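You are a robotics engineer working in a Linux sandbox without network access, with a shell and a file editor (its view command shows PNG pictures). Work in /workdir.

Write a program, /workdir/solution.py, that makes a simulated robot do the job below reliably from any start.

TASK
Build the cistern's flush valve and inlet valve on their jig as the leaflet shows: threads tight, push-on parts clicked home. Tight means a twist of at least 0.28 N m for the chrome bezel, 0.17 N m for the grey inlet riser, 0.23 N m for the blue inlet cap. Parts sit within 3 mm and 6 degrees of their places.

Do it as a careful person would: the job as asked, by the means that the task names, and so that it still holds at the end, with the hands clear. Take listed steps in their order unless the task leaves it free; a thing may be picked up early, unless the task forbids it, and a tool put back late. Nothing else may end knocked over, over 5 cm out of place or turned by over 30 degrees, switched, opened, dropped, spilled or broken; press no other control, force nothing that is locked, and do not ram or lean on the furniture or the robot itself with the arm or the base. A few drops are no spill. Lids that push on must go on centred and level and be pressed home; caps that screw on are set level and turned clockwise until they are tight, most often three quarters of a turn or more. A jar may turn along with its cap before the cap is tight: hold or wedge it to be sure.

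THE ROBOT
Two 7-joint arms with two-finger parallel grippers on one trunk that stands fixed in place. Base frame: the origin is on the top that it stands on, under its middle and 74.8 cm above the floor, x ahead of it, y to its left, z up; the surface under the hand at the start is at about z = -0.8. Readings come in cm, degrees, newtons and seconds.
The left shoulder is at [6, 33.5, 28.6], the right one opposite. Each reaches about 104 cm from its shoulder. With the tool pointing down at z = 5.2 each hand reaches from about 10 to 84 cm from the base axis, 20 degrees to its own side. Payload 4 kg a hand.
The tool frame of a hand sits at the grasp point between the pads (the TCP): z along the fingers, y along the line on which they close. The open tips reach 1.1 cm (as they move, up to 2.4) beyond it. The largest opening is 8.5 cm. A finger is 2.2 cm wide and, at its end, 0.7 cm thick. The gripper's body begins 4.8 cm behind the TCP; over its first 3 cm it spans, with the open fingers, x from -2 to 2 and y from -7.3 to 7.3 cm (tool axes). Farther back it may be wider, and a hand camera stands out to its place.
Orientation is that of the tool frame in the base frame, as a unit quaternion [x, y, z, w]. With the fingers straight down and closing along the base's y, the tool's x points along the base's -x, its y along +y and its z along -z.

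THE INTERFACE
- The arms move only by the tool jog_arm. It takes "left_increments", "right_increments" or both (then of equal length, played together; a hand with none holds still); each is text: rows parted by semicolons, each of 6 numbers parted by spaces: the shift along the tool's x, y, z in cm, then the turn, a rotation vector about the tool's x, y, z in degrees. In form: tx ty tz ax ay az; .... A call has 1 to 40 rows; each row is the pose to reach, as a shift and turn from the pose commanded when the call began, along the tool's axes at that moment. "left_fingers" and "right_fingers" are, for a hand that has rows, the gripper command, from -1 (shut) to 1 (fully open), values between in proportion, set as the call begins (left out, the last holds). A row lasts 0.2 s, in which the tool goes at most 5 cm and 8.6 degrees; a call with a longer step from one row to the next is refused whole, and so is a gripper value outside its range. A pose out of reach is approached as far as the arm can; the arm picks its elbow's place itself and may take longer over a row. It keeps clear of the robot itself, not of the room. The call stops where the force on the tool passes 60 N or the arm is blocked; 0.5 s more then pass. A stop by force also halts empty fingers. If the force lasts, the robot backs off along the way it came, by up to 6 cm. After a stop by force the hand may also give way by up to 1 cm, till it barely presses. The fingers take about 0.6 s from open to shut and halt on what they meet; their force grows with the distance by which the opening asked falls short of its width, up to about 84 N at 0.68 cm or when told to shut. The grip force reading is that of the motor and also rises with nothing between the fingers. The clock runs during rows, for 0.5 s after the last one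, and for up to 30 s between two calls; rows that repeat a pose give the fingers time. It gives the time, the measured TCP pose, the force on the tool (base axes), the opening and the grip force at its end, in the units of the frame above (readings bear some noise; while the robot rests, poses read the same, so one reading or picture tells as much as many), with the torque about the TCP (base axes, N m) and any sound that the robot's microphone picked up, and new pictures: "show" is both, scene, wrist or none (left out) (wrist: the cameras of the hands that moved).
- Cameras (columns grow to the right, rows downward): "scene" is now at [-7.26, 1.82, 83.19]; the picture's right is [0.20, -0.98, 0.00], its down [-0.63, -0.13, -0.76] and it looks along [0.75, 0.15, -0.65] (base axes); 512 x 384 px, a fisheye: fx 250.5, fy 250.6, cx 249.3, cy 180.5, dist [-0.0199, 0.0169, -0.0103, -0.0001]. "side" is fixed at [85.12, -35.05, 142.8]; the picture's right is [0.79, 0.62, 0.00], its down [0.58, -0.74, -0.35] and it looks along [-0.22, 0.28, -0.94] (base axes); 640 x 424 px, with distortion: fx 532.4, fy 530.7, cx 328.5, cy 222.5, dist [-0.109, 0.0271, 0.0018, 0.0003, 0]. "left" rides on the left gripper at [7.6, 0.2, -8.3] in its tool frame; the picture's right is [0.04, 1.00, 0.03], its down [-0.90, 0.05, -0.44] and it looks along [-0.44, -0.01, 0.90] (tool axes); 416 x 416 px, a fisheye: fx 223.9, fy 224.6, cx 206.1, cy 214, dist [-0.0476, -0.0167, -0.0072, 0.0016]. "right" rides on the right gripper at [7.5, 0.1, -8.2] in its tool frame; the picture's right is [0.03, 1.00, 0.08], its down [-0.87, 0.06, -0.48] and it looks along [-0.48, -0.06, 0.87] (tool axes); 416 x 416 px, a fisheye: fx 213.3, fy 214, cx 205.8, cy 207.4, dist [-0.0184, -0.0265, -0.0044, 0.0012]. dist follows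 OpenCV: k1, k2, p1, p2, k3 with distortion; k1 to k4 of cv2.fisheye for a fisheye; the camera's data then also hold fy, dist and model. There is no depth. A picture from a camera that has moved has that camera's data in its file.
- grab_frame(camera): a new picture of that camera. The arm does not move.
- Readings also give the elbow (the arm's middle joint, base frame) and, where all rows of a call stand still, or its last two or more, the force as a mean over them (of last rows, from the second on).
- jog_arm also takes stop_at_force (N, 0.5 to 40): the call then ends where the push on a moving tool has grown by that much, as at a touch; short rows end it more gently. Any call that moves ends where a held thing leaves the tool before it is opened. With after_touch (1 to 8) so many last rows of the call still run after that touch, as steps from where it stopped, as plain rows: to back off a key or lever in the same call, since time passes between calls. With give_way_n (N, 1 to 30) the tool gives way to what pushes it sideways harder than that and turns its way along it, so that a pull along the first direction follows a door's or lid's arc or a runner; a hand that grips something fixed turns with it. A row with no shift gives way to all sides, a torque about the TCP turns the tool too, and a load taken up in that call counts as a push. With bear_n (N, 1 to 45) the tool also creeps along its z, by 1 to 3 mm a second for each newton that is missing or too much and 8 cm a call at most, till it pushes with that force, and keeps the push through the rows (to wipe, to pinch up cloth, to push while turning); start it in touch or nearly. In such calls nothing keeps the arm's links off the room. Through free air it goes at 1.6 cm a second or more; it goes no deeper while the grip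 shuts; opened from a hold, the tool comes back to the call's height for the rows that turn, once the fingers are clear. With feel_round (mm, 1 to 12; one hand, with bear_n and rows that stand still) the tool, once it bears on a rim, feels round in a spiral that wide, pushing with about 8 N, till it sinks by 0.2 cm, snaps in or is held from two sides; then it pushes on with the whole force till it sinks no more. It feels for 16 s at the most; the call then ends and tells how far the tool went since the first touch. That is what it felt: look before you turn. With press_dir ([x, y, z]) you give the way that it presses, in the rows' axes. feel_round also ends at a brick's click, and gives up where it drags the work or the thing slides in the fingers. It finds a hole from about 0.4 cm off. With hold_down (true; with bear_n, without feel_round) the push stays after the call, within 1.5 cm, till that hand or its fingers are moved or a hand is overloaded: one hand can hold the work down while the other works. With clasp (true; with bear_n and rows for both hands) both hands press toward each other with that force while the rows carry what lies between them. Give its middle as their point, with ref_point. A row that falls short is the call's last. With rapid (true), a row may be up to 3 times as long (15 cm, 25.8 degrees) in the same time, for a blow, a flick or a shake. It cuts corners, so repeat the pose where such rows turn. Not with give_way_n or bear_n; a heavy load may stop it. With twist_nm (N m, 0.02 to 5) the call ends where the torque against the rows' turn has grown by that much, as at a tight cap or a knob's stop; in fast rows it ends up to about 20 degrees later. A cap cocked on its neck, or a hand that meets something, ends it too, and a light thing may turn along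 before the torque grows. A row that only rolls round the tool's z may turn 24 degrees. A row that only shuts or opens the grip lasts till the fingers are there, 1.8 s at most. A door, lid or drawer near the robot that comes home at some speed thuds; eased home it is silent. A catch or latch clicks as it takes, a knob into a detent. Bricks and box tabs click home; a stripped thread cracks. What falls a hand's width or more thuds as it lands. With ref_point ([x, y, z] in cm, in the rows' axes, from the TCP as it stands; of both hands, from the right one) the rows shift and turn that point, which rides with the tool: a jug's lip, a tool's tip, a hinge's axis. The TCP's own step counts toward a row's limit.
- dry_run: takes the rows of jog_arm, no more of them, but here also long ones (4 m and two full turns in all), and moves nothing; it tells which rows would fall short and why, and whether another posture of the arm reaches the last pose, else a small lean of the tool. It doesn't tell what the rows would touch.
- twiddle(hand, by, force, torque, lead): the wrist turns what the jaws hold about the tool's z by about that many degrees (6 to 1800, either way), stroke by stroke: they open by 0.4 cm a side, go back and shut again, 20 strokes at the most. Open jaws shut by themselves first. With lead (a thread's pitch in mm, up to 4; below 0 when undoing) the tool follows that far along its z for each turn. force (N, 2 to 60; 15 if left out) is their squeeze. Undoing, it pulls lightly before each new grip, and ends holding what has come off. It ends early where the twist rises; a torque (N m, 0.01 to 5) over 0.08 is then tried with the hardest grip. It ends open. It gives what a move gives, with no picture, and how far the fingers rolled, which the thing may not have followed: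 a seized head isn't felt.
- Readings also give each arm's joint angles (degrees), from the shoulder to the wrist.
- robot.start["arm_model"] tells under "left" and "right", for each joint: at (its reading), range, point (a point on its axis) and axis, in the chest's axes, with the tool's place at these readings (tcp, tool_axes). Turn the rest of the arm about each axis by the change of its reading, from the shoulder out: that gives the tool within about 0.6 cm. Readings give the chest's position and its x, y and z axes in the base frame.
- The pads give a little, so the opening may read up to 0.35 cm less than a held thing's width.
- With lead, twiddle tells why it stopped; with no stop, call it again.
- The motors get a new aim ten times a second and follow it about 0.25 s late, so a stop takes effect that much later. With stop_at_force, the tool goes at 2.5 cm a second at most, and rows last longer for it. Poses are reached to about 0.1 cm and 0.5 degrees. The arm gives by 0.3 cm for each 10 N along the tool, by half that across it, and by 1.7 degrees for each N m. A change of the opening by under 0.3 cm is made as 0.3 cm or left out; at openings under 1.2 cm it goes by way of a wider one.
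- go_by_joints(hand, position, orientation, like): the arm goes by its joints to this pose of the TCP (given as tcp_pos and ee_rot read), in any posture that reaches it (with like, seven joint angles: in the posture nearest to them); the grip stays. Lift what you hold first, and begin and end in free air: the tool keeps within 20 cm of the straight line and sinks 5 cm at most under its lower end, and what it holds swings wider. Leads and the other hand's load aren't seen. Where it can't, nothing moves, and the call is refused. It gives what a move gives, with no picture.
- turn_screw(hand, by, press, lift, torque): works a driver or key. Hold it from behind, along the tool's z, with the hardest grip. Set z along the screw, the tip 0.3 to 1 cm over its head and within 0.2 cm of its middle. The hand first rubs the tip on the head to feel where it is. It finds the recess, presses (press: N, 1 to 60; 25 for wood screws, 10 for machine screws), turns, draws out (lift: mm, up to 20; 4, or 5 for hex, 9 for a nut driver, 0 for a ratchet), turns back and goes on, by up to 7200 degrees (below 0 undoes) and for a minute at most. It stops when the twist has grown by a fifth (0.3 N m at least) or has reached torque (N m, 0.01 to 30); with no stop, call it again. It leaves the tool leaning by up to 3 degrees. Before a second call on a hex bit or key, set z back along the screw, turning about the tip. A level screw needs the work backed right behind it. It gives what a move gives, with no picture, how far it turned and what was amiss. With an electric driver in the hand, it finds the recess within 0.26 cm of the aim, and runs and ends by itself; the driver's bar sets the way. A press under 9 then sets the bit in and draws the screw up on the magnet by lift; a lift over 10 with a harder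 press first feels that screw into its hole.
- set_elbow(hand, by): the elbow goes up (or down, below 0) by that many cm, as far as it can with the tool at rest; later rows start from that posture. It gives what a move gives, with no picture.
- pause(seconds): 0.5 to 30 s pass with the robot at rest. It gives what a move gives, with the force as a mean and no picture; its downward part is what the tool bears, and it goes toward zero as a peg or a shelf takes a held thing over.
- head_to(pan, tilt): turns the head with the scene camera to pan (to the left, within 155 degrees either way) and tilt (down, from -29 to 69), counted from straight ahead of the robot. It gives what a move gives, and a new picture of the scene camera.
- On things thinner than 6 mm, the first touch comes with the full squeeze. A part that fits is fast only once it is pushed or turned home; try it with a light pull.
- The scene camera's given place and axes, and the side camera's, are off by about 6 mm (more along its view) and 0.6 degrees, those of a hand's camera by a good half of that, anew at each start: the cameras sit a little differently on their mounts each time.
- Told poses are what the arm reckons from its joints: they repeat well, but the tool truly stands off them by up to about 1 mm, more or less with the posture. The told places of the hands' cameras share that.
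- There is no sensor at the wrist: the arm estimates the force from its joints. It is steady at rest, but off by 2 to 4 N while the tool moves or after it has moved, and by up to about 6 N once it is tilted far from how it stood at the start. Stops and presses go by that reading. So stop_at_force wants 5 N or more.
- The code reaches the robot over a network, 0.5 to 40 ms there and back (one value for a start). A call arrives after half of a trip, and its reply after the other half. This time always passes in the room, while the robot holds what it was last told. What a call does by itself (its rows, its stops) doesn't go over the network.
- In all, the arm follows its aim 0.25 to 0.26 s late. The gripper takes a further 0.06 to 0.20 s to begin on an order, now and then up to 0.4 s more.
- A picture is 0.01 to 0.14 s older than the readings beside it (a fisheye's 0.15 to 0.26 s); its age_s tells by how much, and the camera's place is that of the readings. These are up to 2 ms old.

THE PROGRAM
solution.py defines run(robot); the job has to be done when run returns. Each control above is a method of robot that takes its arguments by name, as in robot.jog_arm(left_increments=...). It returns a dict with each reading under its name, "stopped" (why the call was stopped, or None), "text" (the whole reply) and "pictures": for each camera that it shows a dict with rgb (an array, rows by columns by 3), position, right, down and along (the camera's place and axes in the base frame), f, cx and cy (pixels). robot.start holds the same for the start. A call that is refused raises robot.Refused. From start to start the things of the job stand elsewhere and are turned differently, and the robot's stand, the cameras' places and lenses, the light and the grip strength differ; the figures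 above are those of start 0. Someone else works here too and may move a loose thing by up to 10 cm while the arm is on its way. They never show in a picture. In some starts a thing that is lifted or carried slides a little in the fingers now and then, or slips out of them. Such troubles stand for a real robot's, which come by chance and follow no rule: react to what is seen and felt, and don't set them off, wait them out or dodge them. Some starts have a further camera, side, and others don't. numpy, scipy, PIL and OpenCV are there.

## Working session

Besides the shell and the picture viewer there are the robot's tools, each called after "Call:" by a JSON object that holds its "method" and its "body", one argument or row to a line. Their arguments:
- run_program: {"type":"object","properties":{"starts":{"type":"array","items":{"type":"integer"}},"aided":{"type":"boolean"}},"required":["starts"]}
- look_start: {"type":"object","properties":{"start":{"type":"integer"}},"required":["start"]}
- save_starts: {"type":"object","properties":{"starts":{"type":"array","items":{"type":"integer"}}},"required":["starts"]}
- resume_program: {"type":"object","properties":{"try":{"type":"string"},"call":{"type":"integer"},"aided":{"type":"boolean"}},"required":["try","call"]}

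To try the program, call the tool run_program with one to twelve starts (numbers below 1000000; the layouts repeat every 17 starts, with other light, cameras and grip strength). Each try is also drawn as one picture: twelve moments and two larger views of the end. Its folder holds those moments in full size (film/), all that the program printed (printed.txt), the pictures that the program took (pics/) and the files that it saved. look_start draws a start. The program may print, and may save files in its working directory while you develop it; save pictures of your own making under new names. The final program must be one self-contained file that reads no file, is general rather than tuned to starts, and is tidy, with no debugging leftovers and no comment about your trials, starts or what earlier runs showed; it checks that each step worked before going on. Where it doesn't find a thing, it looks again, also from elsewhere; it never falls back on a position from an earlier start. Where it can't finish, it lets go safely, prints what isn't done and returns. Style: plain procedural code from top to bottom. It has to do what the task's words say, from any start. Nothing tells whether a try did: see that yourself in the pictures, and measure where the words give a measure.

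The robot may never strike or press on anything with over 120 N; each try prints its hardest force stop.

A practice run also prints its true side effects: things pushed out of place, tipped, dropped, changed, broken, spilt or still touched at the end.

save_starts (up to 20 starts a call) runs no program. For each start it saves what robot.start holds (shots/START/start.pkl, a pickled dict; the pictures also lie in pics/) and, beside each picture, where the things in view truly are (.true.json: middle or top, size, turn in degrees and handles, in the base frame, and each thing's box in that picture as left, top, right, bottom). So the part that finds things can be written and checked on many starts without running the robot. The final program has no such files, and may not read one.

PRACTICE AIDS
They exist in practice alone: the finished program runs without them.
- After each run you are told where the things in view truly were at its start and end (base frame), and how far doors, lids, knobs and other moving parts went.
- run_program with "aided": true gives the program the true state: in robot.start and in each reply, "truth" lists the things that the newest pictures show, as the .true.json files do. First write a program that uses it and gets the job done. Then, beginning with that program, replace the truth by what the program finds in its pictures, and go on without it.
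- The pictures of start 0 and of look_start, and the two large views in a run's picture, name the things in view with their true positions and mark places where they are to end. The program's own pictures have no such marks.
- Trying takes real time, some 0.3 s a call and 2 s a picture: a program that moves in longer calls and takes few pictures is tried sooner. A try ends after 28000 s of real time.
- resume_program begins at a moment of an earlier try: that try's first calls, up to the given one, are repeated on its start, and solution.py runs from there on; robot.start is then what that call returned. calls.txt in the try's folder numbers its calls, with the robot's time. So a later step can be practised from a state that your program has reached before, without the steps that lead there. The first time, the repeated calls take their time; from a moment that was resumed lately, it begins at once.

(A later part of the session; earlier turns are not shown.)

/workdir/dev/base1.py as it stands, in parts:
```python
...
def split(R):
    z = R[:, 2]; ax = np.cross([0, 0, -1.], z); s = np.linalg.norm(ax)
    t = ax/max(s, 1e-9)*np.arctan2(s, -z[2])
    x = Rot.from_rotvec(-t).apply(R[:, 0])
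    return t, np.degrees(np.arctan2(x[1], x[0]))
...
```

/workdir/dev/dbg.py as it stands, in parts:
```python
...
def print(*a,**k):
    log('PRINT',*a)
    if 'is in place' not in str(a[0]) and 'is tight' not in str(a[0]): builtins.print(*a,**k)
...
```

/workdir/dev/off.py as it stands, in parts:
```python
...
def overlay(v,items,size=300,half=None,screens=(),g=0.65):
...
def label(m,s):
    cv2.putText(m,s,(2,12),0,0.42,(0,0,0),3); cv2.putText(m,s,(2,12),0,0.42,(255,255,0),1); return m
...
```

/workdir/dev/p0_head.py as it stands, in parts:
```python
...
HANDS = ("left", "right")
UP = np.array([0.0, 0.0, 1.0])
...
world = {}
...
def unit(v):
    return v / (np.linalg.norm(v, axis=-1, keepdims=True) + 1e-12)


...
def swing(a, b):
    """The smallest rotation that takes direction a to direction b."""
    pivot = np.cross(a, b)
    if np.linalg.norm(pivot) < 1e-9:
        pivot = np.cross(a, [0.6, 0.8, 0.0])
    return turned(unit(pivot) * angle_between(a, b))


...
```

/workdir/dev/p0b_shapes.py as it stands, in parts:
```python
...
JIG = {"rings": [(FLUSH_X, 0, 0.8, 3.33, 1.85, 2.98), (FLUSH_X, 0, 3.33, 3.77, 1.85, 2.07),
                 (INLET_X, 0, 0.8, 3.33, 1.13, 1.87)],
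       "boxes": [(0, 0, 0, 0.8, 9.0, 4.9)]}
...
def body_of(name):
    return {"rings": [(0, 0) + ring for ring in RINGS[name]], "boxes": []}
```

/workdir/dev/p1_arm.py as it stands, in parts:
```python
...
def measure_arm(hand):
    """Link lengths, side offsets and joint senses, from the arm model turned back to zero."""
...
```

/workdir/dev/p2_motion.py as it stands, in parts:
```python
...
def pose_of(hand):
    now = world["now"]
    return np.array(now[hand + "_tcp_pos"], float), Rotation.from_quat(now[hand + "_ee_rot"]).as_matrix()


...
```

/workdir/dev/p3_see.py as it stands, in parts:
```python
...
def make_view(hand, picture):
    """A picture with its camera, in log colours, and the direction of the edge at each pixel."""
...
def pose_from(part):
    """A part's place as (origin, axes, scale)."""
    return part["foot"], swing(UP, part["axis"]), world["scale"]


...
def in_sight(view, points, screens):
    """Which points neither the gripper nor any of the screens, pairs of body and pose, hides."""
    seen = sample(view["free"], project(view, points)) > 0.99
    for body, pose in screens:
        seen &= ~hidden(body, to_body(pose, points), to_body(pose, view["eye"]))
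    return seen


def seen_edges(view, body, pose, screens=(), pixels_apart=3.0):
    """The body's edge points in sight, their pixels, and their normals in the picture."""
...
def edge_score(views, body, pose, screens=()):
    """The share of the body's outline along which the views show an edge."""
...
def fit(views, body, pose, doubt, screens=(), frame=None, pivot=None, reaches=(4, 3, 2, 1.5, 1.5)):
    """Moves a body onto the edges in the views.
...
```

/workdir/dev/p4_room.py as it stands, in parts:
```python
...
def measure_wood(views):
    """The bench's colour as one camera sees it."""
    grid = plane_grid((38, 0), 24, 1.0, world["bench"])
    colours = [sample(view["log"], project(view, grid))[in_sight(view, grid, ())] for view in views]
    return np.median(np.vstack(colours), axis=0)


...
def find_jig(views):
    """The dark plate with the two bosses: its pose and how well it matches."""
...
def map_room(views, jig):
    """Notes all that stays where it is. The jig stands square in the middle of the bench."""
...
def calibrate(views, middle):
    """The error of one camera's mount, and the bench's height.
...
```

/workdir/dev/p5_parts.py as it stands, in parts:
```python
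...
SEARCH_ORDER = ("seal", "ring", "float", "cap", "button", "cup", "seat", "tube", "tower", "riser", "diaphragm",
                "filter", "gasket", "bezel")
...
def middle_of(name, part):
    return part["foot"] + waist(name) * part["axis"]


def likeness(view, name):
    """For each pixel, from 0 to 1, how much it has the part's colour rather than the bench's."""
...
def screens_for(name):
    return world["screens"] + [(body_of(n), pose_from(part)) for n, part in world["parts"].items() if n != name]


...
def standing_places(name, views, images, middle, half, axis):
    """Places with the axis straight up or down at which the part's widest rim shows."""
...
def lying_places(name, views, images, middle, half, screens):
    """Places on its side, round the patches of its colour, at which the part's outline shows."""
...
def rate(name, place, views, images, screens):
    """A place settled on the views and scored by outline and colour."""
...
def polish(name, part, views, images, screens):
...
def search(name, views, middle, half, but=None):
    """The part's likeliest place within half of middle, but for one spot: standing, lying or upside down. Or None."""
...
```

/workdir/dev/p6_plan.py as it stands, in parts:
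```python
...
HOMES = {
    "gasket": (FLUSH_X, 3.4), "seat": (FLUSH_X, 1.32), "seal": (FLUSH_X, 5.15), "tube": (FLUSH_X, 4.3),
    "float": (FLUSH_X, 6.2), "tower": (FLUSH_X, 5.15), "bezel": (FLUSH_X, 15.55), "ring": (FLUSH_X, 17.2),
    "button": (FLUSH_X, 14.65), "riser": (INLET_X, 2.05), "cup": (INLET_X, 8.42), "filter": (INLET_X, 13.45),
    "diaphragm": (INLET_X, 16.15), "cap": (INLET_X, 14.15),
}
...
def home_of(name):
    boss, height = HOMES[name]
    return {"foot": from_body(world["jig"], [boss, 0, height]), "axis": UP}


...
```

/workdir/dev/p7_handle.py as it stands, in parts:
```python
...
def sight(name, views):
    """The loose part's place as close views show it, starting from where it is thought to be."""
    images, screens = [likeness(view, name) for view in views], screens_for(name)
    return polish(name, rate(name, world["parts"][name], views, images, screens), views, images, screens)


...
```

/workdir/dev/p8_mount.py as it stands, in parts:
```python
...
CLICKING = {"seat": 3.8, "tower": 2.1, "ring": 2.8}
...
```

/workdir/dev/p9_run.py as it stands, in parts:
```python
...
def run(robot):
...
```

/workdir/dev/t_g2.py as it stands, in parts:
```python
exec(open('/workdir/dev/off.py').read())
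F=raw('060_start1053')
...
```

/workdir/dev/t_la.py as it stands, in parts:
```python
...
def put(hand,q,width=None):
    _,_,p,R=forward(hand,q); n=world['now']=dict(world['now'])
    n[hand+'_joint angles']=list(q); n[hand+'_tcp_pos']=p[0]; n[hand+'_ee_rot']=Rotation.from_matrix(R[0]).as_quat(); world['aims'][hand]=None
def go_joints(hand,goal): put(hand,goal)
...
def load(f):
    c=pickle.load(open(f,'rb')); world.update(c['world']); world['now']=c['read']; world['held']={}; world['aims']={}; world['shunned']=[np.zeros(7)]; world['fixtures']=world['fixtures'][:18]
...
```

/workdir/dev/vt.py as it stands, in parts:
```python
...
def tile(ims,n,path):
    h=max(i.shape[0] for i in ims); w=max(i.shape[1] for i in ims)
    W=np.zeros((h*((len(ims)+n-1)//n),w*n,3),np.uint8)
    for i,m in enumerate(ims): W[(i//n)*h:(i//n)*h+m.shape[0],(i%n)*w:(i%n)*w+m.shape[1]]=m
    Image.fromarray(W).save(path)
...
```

View /tmp/t.png

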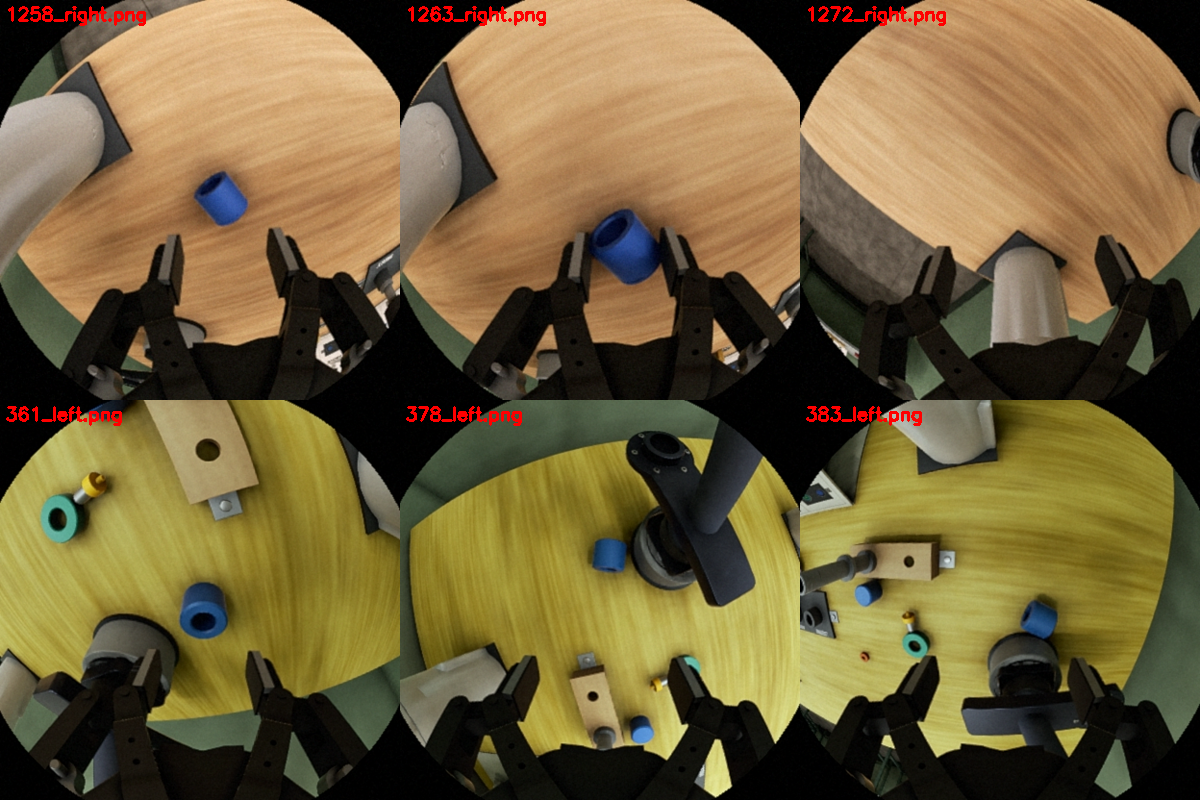

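```bash
cd /workdir/dev && cat p3_see.py | sed -n 1,110p; sed -n 1255,1272p ../runs/067_start1069/calls.txt | head -0; ls ../runs/067_start1069/ ; ls ../runs/067_start1069/pics | grep png | head -30 | tr '\n' ' '; ls *.py | tr '\n' ' '
```

```text
# ---------------------------------------------------------------- pictures

def project(view, points):
    """Pixels of base-frame points in a hand camera's fisheye picture."""
    local = (points - view["eye"]) @ view["axes"]
    out = np.hypot(local[..., 0], local[..., 1]) + 1e-9
    angle = np.arctan2(out, local[..., 2])
    k, square = view["dist"], angle * angle
    bent = angle * (1 + square * (k[0] + square * (k[1] + square * (k[2] + square * k[3]))))
    bent = np.where(angle > 1.25, 10.0, bent)
    return local[..., :2] * (bent / out)[..., None] * view["focal"] + view["centre"]


def sample(image, pixels):
    """Interpolated values at pixels of any array shape; zero outside the image."""
    flat = pixels.reshape(-1, 2).astype(np.float32)
    grid = np.zeros((len(flat) // 256 + 1, 256, 2), np.float32)
    grid.reshape(-1, 2)[:len(flat)] = flat
    values = cv2.remap(image, grid, None, cv2.INTER_LINEAR)
    return values.reshape((-1,) + image.shape[2:])[:len(flat)].reshape(pixels.shape[:-1] + image.shape[2:])


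def blur(image, sigma):
    return cv2.GaussianBlur(image, (0, 0), sigma)


def mount(view, error):
    """Sets a view's true place from the told one and the error of the camera's mount."""
    view["eye"] = view["told_eye"] + view["told_axes"] @ error[:3]
    view["axes"] = view["told_axes"] @ turned(error[3:6])


def mask_gripper(view):
    """Marks the pixels that show the room, not the own gripper or the lens's dark border."""
    rows, columns = np.indices(view["log"].shape[:2])
    free = (np.hypot(columns - view["centre"][0], rows - view["centre"][1]) < 1.04 * view["focal"][0]).astype(np.uint8)
    half, tip = view["width"] / 2, tip_reach(view["width"])
    pad = [(x, y, z) for x in (-1.15, 1.15) for y in (half, half + 1.1) for z in (tip, tip - 4)]
    joint = [(x, y, z) for x in (-2, 2) for y in (half - 0.1, half + 3.4) for z in (tip - 3.9, tip - 6)]
    knuckle = [(x, y, -8.0) for x in (-2, 2) for y in (0.3, 4.0, 7.6)]
    palm = [(x, y, z) for x in (-3, 0, 3) for y in (0, 2, 4) for z in (-5.5, -9)]
    for corners, side in itertools.product((pad, joint + knuckle, palm), (-1, 1)):
        corners = np.array(corners) * [1, side, 1]
        between = (corners[:, None] + (corners - corners[:, None]) * np.linspace(0, 1, 9)[:, None, None, None])
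        pixels = project(view, between.reshape(-1, 3) @ view["tool"].T + view["tcp"])
        pixels = pixels[np.abs(pixels - view["centre"]).max(axis=1) < 600]
        if len(pixels) > 2:
            cv2.fillConvexPoly(free, cv2.convexHull(np.round(pixels).astype(np.int32)), 0)
    view["free"] = cv2.erode(free, np.ones((3, 3), np.uint8), borderValue=0).astype(np.float32)


def make_view(hand, picture):
    """A picture with its camera, in log colours, and the direction of the edge at each pixel."""
    log = np.log(picture["rgb"].astype(np.float32) + 12.0)
    smooth = blur(log, 0.7)
    dx, dy = cv2.Sobel(smooth, cv2.CV_32F, 1, 0) / 8, cv2.Sobel(smooth, cv2.CV_32F, 0, 1) / 8
    xx, yy, xy = (dx * dx).mean(axis=2), (dy * dy).mean(axis=2), (dx * dy).mean(axis=2)
    floor = 0.02 ** 2 + (1.2 * np.exp(-smooth.mean(axis=2))) ** 2
    tcp, tool = pose_of(hand)
    view = {"hand": hand, "tcp": tcp, "tool": tool, "width": opening(hand), "log": log,
            "tone": blur(picture["rgb"].astype(np.float32), 0.6),
            "edge": np.dstack([xx - yy, 2 * xy]) / (xx + yy + floor)[..., None],
            "told_eye": np.array(picture["position"], float),
            "told_axes": np.column_stack([picture["right"], picture["down"], picture["along"]]),
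            "focal": np.array([picture["f"], picture["fy"]]),
            "centre": np.array([picture["cx"], picture["cy"]]), "dist": picture["dist"]}
    mount(view, world["mounts"][hand])
    mask_gripper(view)
    return view


def look(hand):
    """A picture from this hand's camera, once the arm has come to rest."""
    wait()
    return make_view(hand, world["robot"].grab_frame(camera=hand)["pictures"][hand])


# ---------------------------------------------------------------- fitting shapes to edges

def hidden(body, points, eye):
    """Which points the body hides from the eye; all in the body's frame."""
    ray = eye - points
    ray = np.where(np.abs(ray) < 1e-9, 1e-9, ray)
    result = np.zeros(len(points), bool)
    skin = 0.025

    def span(axis, low, high):
        a, b = (low - points[:, axis]) / ray[:, axis], (high - points[:, axis]) / ray[:, axis]
        return np.minimum(a, b), np.maximum(a, b)

    for x, y, low, high, inner, outer in body["rings"]:
        enter, leave = span(2, low + skin, high - skin)
        flat = points[:, :2] - (x, y)
        a, b, c = (ray[:, :2] ** 2).sum(axis=1), (flat * ray[:, :2]).sum(axis=1), (flat ** 2).sum(axis=1)
        root = np.sqrt(np.maximum(b * b - a * (c - (outer - skin) ** 2), 0))
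        enter = np.maximum(np.maximum(enter, (-b - root) / a), 0)
        leave = np.minimum(np.minimum(leave, (-b + root) / a), 1)
        farthest = np.maximum(c + enter * (2 * b + enter * a), c + leave * (2 * b + leave * a))
        result |= (enter < leave) & (farthest > (inner + skin) ** 2)
    for x, y, low, high, half_x, half_y in body["boxes"]:
        spans = np.array([span(0, x - half_x + skin, x + half_x - skin), span(1, y - half_y + skin, y + half_y - skin),
                          span(2, low + skin, high - skin)])
        result |= np.maximum(spans[:, 0].max(axis=0), 0) < np.minimum(spans[:, 1].min(axis=0), 1)
    return result


def outline(body, eye, spacing):
    """Points on the edges and contours that the eye sees of a body, and their directions."""
    points, tangents = [], []

calls.txt
film
film.png
pics
printed.txt
solution.py
000_left.png 000_right.png 000_scene.png 000_side.png 011_left.png 018_left.png 027_left.png 034_left.png 042_right.png 049_right.png 056_right.png 062_right.png 068_right.png 072_right.png 076_right.png 079_right.png 083_right.png 091_left.png 094_left.png 098_left.png 1005_right.png 101_left.png 1044_right.png 1053_left.png 1058_left.png 105_left.png 1063_left.png 1086_left.png 1093_right.png 1102_right.png base0.py base1.py cal_t.py dbg.py di.py e1.py e10.py e11.py e12.py e13.py e2.py e3.py e4.py e5.py e6.py e7.py e8.py e9.py ed.py hv.py lp.py mkres.py names.py off.py p0_head.py p0b_shapes.py p1_arm.py p2_motion.py p3_see.py p4_room.py p5_parts.py p6_plan.py p7_handle.py p8_mount.py p9_run.py pr.py r1.py r10.py r11.py r12.py r2.py r3.py r4.py r5.py r6.py r7.py r8.py r9.py sheet.py show.py sm.py st.py sv.py t_ah.py t_b.py t_cal.py t_cal2.py t_cal3.py t_col.py t_d.py t_d2.py t_dia.py t_f.py t_g.py t_g2.py t_h.py t_h2.py t_la.py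 t_m.py t_map.py t_mc.py t_open.py t_plan.py t_r2.py t_rel.py t_route.py t_s2.py t_s3.py t_search.py t_show.py t_so.py t_sv.py t_tube.py t_tube2.py t_why.py tt.py tw.py vt.py zs.py zt.py zv.py 
```

Call:
{"method": "save_starts", "body": {
  "starts": [1053,1067,1069]
}}

```text
shots/1053: start.pkl, pics/000_scene.true.json, pics/000_right.true.json, pics/000_left.true.json, pics/000_side.true.json
shots/1067: start.pkl, pics/000_scene.true.json, pics/000_right.true.json, pics/000_left.true.json, pics/000_side.true.json
shots/1069: start.pkl, pics/000_scene.true.json, pics/000_right.true.json, pics/000_left.true.json, pics/000_side.true.json
```

```bash
cd /workdir/dev && cat p1_arm.py | head -60 && sed -n 110,230p p3_see.py
```

```text
# ---------------------------------------------------------------- the arms' kinematics

def measure_arm(hand):
    """Link lengths, side offsets and joint senses, from the arm model turned back to zero."""
    start = world["robot"].start
    model = start["arm_model"][hand]
    turn, shift, points, axes = np.eye(3), np.array(start["chest position"], float), [], []
    for at, point, axis in zip(model["at"], np.array(model["point"]), np.array(model["axis"])):
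        points.append(turn @ point + shift)
        axes.append(turn @ axis)
        turn = turn @ turned(-at * unit(axis))
        shift = points[-1] - turn @ point
    tcp = turn @ model["tcp"] + shift
    return {"shoulder": np.array([points[0][0], points[0][1], points[1][2]]),
            "upper": np.array([0.0, points[2][1] - points[0][1], points[3][2] - points[1][2]]),
            "fore": np.array([0.0, points[4][1] - points[2][1], points[5][2] - points[3][2]]),
            "hand": tcp[2] - points[5][2],
            "sense": np.sign(np.sum(axes, axis=1)),
            "tool": np.round(turn @ np.array(model["tool_axes"]).T),
            "range": np.array(model["range"])}


def forward(hand, joints):
    """Elbow, wrist, TCP and tool axes for rows of joint angles."""
    arm = world["arms"][hand]
    q = (np.atleast_2d(joints) * arm["sense"]).T
    turn = about("z", q[0]) @ about("y", q[1])
    elbow = arm["shoulder"] + turn @ arm["upper"]
    turn = turn @ about("z", q[2]) @ about("y", q[3])
    wrist = elbow + turn @ arm["fore"]
    turn = turn @ about("z", q[4]) @ about("y", q[5]) @ about("z", q[6]) @ arm["tool"]
    return elbow, wrist, wrist + arm["hand"] * turn[:, :, 2], turn


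def inverse(hand, position, axes, like=np.zeros(7)):
    """Joint angles that give this pose with room to move, the elbow up and the arm rolled like this. Or None."""
    arm = world["arms"][hand]
    upper, fore = arm["upper"], arm["fore"]
    swivel, usual_roll = (like * arm["sense"])[[2, 4]]
    d = position - arm["hand"] * axes[:, 2] - arm["shoulder"]
    a = 2 * upper[2] * fore[2]
    b = 2 * upper[1] * fore[2] * np.sin(np.radians(swivel))
    c = d @ d - upper @ upper - fore @ fore - 2 * upper[1] * fore[1] * np.cos(np.radians(swivel))
    if abs(c) >= np.hypot(a, b):
        return None
    bend = np.degrees(np.arctan2(b, a) + np.arccos(c / np.hypot(a, b)))
    elbow = about("z", swivel) @ about("y", bend)
    v = upper + elbow @ fore
    out = np.hypot(d[0], d[1])
    if out < abs(v[1]) + 6.0:
        return None
    pan = bearing(d) - np.degrees(np.arcsin(v[1] / out))
    lift = np.degrees(np.arctan2(np.sqrt(out ** 2 - v[1] ** 2), d[2]) - np.arctan2(v[0], v[2]))
    m = (about("z", pan) @ about("y", lift) @ elbow).T @ axes @ arm["tool"].T
    roll = bearing(m[:, 2])
    pitch = np.degrees(np.arccos(np.clip(m[2, 2], -1, 1)))
    spin = bearing([-m[2, 0], m[2, 1]])
    if abs(roll - usual_roll) > 110:
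        roll, pitch, spin = wrap(roll + 180), -pitch, wrap(spin + 180)
    q = np.array([wrap(pan), lift, swivel, bend, roll, pitch, spin]) * arm["sense"]

    def line(start, end):
        count = int(np.ceil(np.linalg.norm(np.subtract(end, start)) / spacing))
        points.append(np.linspace(start, end, 2 * count + 1)[1::2])
        tangents.append(np.tile(unit(np.subtract(end, start)), (count, 1)))

    # The thinnest rings stand for bevels, which have no outer edge where they meet the next ring.
    circles = [(x, y, z, r) for x, y, low, high, inner, outer in body["rings"] for z in (low, high)
               for r in (inner, outer) if r > 0 and (high - low > 0.25 or (z, r) != (low or high, outer))]
    for x, y, z, r in circles:
        if circles.count((x, y, z, r)) == 1:
            t = np.linspace(0, 2 * np.pi, max(8, int(2 * np.pi * r / spacing)), endpoint=False)
            points.append(np.c_[x + r * np.cos(t), y + r * np.sin(t), np.full(len(t), z)])
            tangents.append(np.c_[-np.sin(t), np.cos(t), np.zeros(len(t))])
    for x, y, low, high, _, outer in body["rings"]:
        away = eye[:2] - (x, y)
        if np.linalg.norm(away) > 1.3 * outer:
            aside = np.degrees(np.arccos(outer / np.linalg.norm(away)))
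            for way in (bearing(away) - aside, bearing(away) + aside):
                touch = (x, y, 0) + outer * level(way)
                line(touch + low * UP, touch + high * UP)
    for x, y, low, high, half_x, half_y in body["boxes"]:
        corners = [(x + a * half_x, y + b * half_y) for a, b in ((-1, -1), (1, -1), (1, 1), (-1, 1))]
        for i in range(4):
            line(corners[i - 1] + (high,), corners[i] + (high,))
            if high - low > 0.5:
                line(corners[i - 1] + (low,), corners[i] + (low,))
                line(corners[i] + (low,), corners[i] + (high,))
    points, tangents = np.vstack(points), np.vstack(tangents)
    seen = ~hidden(body, points, eye)
    return points[seen], tangents[seen]


def pose_from(part):
    """A part's place as (origin, axes, scale)."""
    return part["foot"], swing(UP, part["axis"]), world["scale"]


def to_body(pose, points):
    return (points - pose[0]) @ pose[1] / pose[2]


def from_body(pose, points):
    return pose[0] + pose[2] * np.asarray(points, float) @ pose[1].T


def in_sight(view, points, screens):
    """Which points neither the gripper nor any of the screens, pairs of body and pose, hides."""
    seen = sample(view["free"], project(view, points)) > 0.99
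    for body, pose in screens:
        seen &= ~hidden(body, to_body(pose, points), to_body(pose, view["eye"]))
    return seen


def seen_edges(view, body, pose, screens=(), pixels_apart=3.0):
    """The body's edge points in sight, their pixels, and their normals in the picture."""
    eye = to_body(pose, view["eye"])
    points, tangents = outline(body, eye, pixels_apart * np.linalg.norm(eye) / view["focal"][0])
    points, tangents = from_body(pose, points), tangents @ pose[1].T
    seen = in_sight(view, points, screens)
    points, tangents = points[seen], tangents[seen]
    pixels = project(view, points)
    along = unit(project(view, points + 0.01 * tangents) - pixels)
    return points, pixels, along[:, ::-1] * [-1, 1]


def edge_match(view, pixels, normals):
    """From -1 to 1 for each pixel: how clearly an edge with this normal passes there."""
    doubled = np.c_[normals[:, 0] ** 2 - normals[:, 1] ** 2, 2 * normals[:, 0] * normals[:, 1]]
    return (sample(view["edge"], pixels) * doubled).sum(axis=-1)


def nearest_edges(view, pixels, normals, reach):
    """How far along each normal the likeliest edge lies, and how far it can be trusted."""
    offsets = np.arange(-reach - 1.0, reach + 1.01, 0.5)
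    spots = pixels[:, None] + offsets[:, None] * normals[:, None]
    along = (normals[:, ::-1] * [-1, 1])[:, None]
    profile = np.mean([sample(view["tone"], spots + s * along) for s in (-1, 0, 1)], axis=0)
    slope = np.linalg.norm(profile[:, 2:] - profile[:, :-2], axis=2)
    offsets = offsets[1:-1]
    peak = np.zeros_like(slope, bool)
    peak[:, 1:-1] = (slope[:, 1:-1] >= slope[:, :-2]) & (slope[:, 1:-1] > slope[:, 2:])
    peak &= sample(view["free"], spots[:, 1:-1]) > 0.99
    clear = slope / (slope + 6.0 + 0.06 * profile[:, 1:-1].mean(axis=2))
    best = np.clip(np.argmax(peak * clear * np.exp(-0.5 * (offsets / reach) ** 2), axis=1), 1, len(offsets) - 2)
    row = np.arange(len(pixels))
    before, at, after = slope[row, best - 1], slope[row, best], slope[row, best + 1]
    fine = 0.25 * (before - after) / np.minimum(before - 2 * at + after, -1e-6)
    return offsets[best] + np.clip(fine, -0.25, 0.25), peak[row, best] * clear[row, best] ** 2


def edge_score(views, body, pose, screens=()):
    """The share of the body's outline along which the views show an edge."""
    matches = []
    for view in views:
        _, pixels, normals = seen_edges(view, body, pose, screens)
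        miss, trust = nearest_edges(view, pixels, normals, 2.0)
        matches.append(np.maximum(edge_match(view, pixels, normals), 0) * (trust > 0) * np.exp(-(miss / 1.6) ** 4))
    matches = np.concatenate(matches)
    return matches.sum() / (len(matches) + 5)


def fit(views, body, pose, doubt, screens=(), frame=None, pivot=None, reaches=(4, 3, 2, 1.5, 1.5)):
    """Moves a body onto the edges in the views.

    doubt holds seven standard deviations of the first guess: the shift and the turn about
    the pivot, both along the frame's axes, and the share by which its size may be off.
    """
    frame = np.eye(3) if frame is None else frame
    pivot = pose[0] if pivot is None else pivot
    doubt = np.array(doubt, float)
    change, now = np.zeros(7), pose
    for reach in reaches:
        slopes, misses, trusts = [], [], []
        for view in views:
            points, pixels, normals = seen_edges(view, body, now, screens)
            miss, trust = nearest_edges(view, pixels, normals, reach)
            pull = np.stack([((project(view, points + 0.01 * e) - pixels) * normals).sum(axis=1) / 0.01
                             for e in np.eye(3)], axis=1)
            arm = points - pivot - frame @ change[:3]
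            slopes.append(np.c_[pull @ frame, np.radians(np.cross(arm, pull) @ frame), (pull * arm).sum(axis=1)])
```

```bash
cd /workdir/dev && export OMP_NUM_THREADS=1 OPENBLAS_NUM_THREADS=1 && cat > clean.py <<'E'
# rebuilds the world of a clean run from its pics (needs shots/START/start.pkl)
exec(open('/workdir/dev/off.py').read())
class Clean:
    def __init__(s,run):
        s.run=run; s.start=pickle.load(open('/workdir/shots/%s/start.pkl'%run.split('start')[1],'rb'))
        s.F={int(os.path.basename(f).split('_')[0]):f for f in glob.glob(f'/workdir/runs/{run}/pics/*.png')}; s.F.pop(0); s.K=sorted(s.F)
        world['robot']=types.SimpleNamespace(start=s.start); world['now']=s.start; world['arms']={h:measure_arm(h) for h in HANDS}
        s.m={}
        for h in HANDS:
            p,R=pose_of(h); c=s.start['pictures'][h]; s.m[h]=((np.array(c['position'])-p)@R,R.T@np.column_stack([c['right'],c['down'],c['along']]))
        world.update(mounted=[],next=None,clicks=0,retreat=None,posture=np.zeros(7),proposed=None)
        f='/workdir/dev/cw_%s.pkl'%run
        if not os.path.exists(f): s.survey(); pickle.dump({k:v for k,v in world.items() if k not in('robot','now')},open(f,'wb'))
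        world.update(pickle.load(open(f,'rb')))
    def view(s,k,width=8.5):
        f=s.F[k]; h=f.split('_')[-1][:-4]; c=json.load(open(f[:-3]+'json')); c['rgb']=cv2.imread(f)[...,::-1].copy()
        R=np.column_stack([c['right'],c['down'],c['along']])@s.m[h][1].T; p=np.array(c['position'])-R@s.m[h][0]
        world['now']=dict(world['now'],**{h+'_tcp_pos':p,h+'_ee_rot':Rotation.from_matrix(R).as_quat(),h+'_width':width})
        v=make_view(h,c); v['rgb']=c['rgb']; return v
    def survey(s):
        seq=[]; n=0
        for k in s.K:
            h=s.F[k].split('_')[-1][:-4]; n+=bool(seq) and h!=seq[-1][1]; z=json.load(open(s.F[k][:-3]+'json'))['position'][2]
            if n>2 or z<17 or n==2 and sum(x[1]=='left' for x in seq)>=10: break
            seq.append((k,h))
        V=[s.view(k) for k,h in seq]; world['wood']={h:measure_wood([v for v in V[:8] if v['hand']==h]) for h in HANDS}
        jig=find_jig(V[:8]); map_room(V[:8],jig); H=[]
        for h in reversed(HANDS): world['mounts'][h],z=calibrate([v for v in V if v['hand']==h],jig[0]); H.append(z)
        world['bench']=np.mean(H); jig=(np.r_[jig[0][:2],world['bench']],jig[1],jig[2])
        for _ in range(4): jig=fit(V,JIG,jig,(0.5,0.5,0,0,0,2,0.02),reaches=(6,4,3,2,1.5,1.5))
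        map_room(V,jig)
        for name in SEARCH_ORDER:
            p=search(name,V,jig[0],55)
            if p: world['parts'][name]=p
    def built(s,upto):
        for n in list(HOMES)[:list(HOMES).index(upto)]: world['parts'][n]=home_of(n); world['mounted'].append(n)
        world['clicks']=sum(n in CLICKING for n in world['mounted']); world['next']=upto
E
cat > t_c1.py <<'E'
exec(open('/workdir/dev/clean.py').read())
C=Clean('067_start1069'); print(world['parts']['cap'],world['bench'],world['scale']); C.built('cap')
V=[C.view(k) for k in (1240,1246,1253)]; spot=np.array([22,14,world['bench']])
print([ (v['tcp']+16*v['tool'][:,2]) for v in V]); spot=V[0]['tcp']+16*V[0]['tool'][:,2]
p=search('cap',V,spot,14); print('search',p)
name='cap'; images, screens = [likeness(view, name) for view in V], screens_for(name)
for axis in (UP,None,-UP):
    places=lying_places(name,V,images,spot,14,screens) if axis is None else standing_places(name,V,images,spot,14,axis)
    r=sorted((rate(name,q,V,images,screens) for q in places),key=score_of)[-1]; print(axis,polish(name,r,V,images,screens))
world['parts']['cap']=p; v=C.view(1258,5.1); q=sight('cap',[v]); print('sight',q); s=search('cap',[v],middle_of('cap',q),3); print('search1',s)
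tile([overlay(w,[(body_of('cap'),pose_from(x))]) for w,x in zip(V+[v,v],[p]*3+[q,s])],5,'/tmp/t.png')
E
time python3 t_c1.py
```

```text
{'foot': array([ 14.43, -24.29,  -0.51]), 'axis': array([0., 0., 1.]), 'score': np.float64(0.7052628200394052)} -0.5022374559490035 0.9853233566036177
[array([20.23,  7.62, -0.56]), array([20.23,  7.63, -0.51]), array([20.17,  7.62, -0.51])]
search {'foot': array([16.89, 21.7 , -0.5 ]), 'axis': array([0., 0., 1.]), 'score': np.float64(0.7238055430756827)}
[0. 0. 1.] {'foot': array([16.89, 21.7 , -0.5 ]), 'axis': array([0., 0., 1.]), 'score': np.float64(0.7238055430756827)}
None {'foot': array([17.24, 20.12,  1.14]), 'axis': array([-0.23,  0.97,  0.  ]), 'score': np.float64(0.7907608835682641)}
[-0. -0. -1.] {'foot': array([16.93, 21.54,  2.75]), 'axis': array([ 0.,  0., -1.]), 'score': np.float64(0.5589861808261406)}
sight {'foot': array([17.25, 21.48, -0.5 ]), 'axis': array([0., 0., 1.]), 'score': np.float64(0.3967275692432708)}
search1 {'foot': array([16.53, 23.  ,  1.14]), 'axis': array([ 0.24, -0.97,  0.  ]), 'score': np.float64(0.746074110257187)}
real	1m20.757s
user	1m18.073s
sys	0m1.130s
```

View /tmp/t.png

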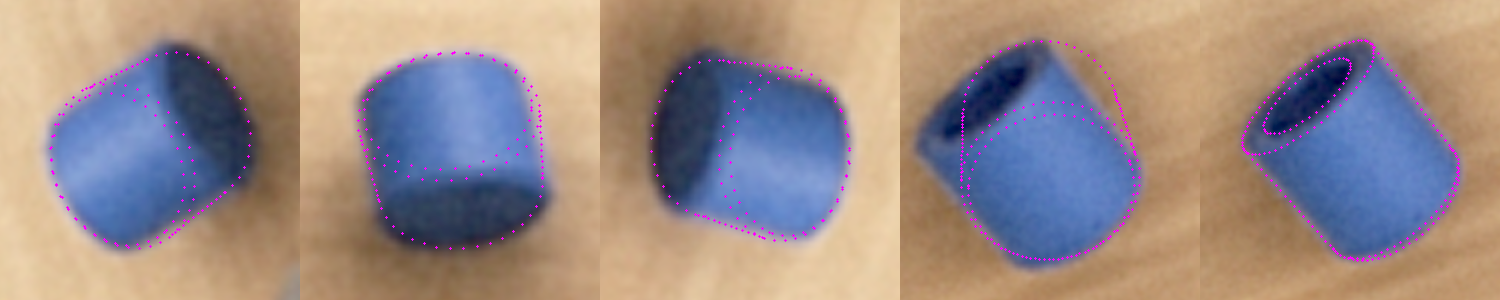

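```bash
cd /workdir/dev && export OMP_NUM_THREADS=1 OPENBLAS_NUM_THREADS=1 && cat > t_p1.py <<'E'
exec(open('/workdir/dev/clean.py').read())
C=Clean('067_start1067'); print(world['bench'],C.K[:20])
POST={"rings":[(0,0,0,0.8,0,5.8),(0,0,0.8,6,0,5.3)],"boxes":[(-2,0,13,14,8,2.5)]}
pose=(np.array([0,0,world['bench']]),np.eye(3),1.0)
ks=[361,378,383,388,396]+[k for k in C.K[:8] if in_sight(C.view(k),np.array([[0,0,8.]]),())[0]]
print(ks)
tile([label(overlay(C.view(k),[(POST,pose)],size=400,g=0.5),str(k)) for k in ks[:8]],4,'/tmp/t.png')
E
time python3 t_p1.py
```

```text
-0.4438377115702533 [11, 18, 27, 34, 42, 49, 56, 62, 68, 72, 76, 79, 83, 91, 94, 98, 101, 105, 115, 119]
[361, 378, 383, 388, 396, 34, 56, 62]
real	1m12.774s
user	1m11.962s
sys	0m0.796s
```

View /tmp/t.png

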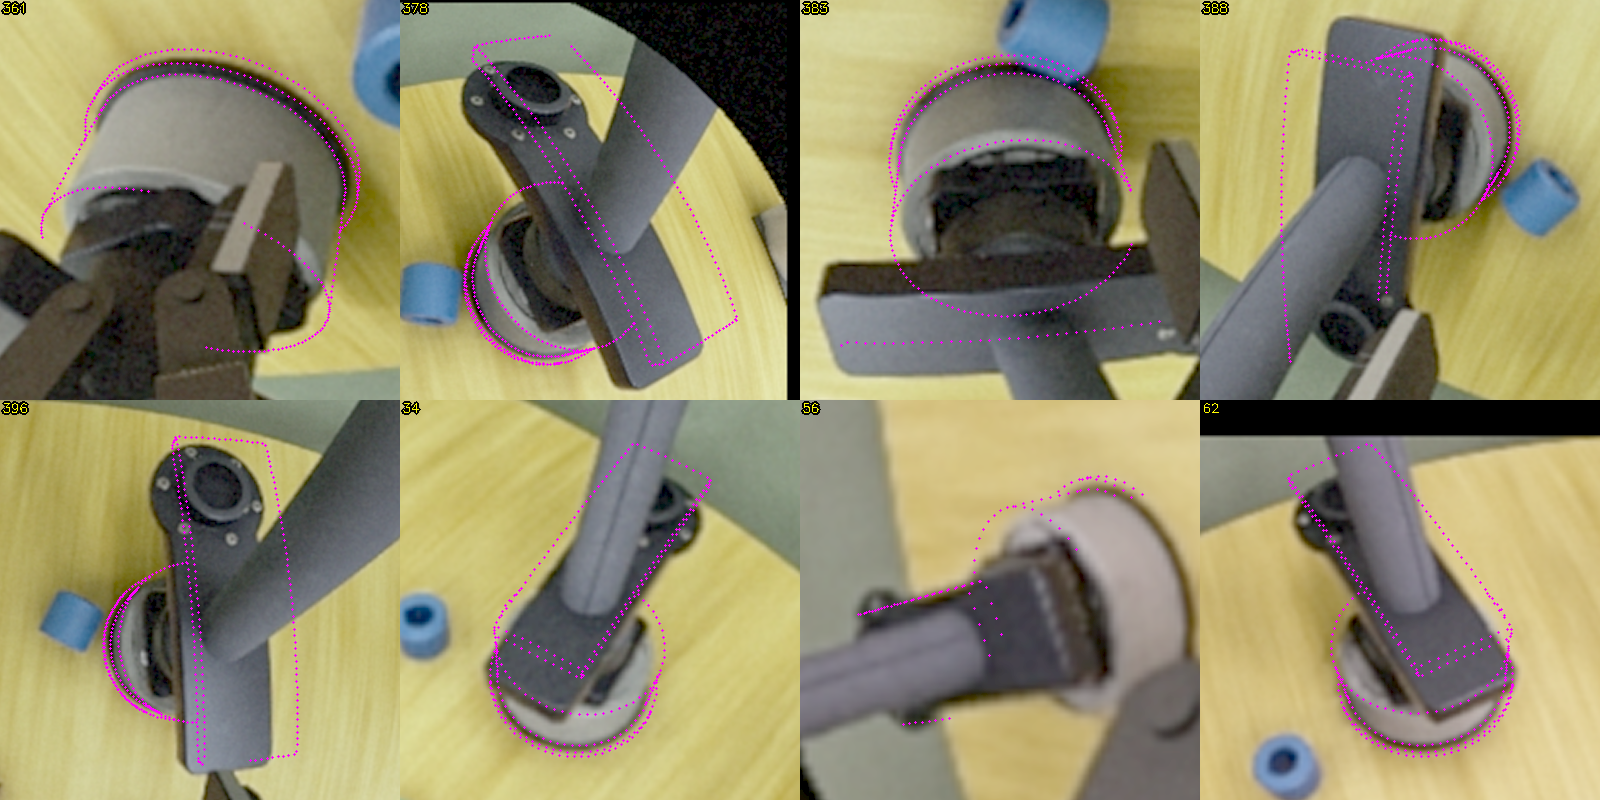

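```bash
cd /workdir/dev && export OMP_NUM_THREADS=1 OPENBLAS_NUM_THREADS=1 && cat > t_p1.py <<'E'
exec(open('/workdir/dev/clean.py').read())
C=Clean('067_start1067')
pose=(np.array([0,0,world['bench']]),np.eye(3),1.0)
ks=[361,378,383,388,396,34,56,62]; V=[C.view(k) for k in ks]
def bar(z,x0,x1,y): return {"rings":[],"boxes":[((x0+x1)/2,0,z-1,z,(x1-x0)/2,y)]}
best=max(itertools.product(np.arange(10.5,13.5,0.25),[-11],np.arange(5.5,8,0.25),np.arange(2,3,0.2)),key=lambda a:edge_score(V[1:5],bar(*a),pose)); print(best)
POST={"rings":[(0,0,0,6,0,5.6),(0,0,6,11,0,4.3)],"boxes":[(-2.6,0,10.5,12.5,9.4,2.9)]}
a,b=np.array([-1.,0,11]),np.array([-14.,0,80]); POLE=({"rings":[(0,0,0,np.linalg.norm(b-a),0,1.6)],"boxes":[]},(a,swing(UP,unit(b-a)),1.0))
ims=[]
for v,k in zip(V,ks):
    m=gam(v['rgb'],0.5).copy()
    for (bd,p),col in zip([(POST,pose),POLE],[(255,0,255),(0,255,0)]):
        for u in seen_edges(v,bd,p,(),4.0)[1]: cv2.circle(m,(int(u[0]),int(u[1])),1,col,-1)
    ims.append(label(cv2.resize(m,(400,400)),str(k)))
tile(ims,4,'/tmp/t.png')
E
time python3 t_p1.py
```

```text
(np.float64(11.0), -11, np.float64(7.25), np.float64(2.6000000000000005))
real	0m3.995s
user	0m3.863s
sys	0m0.100s
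```

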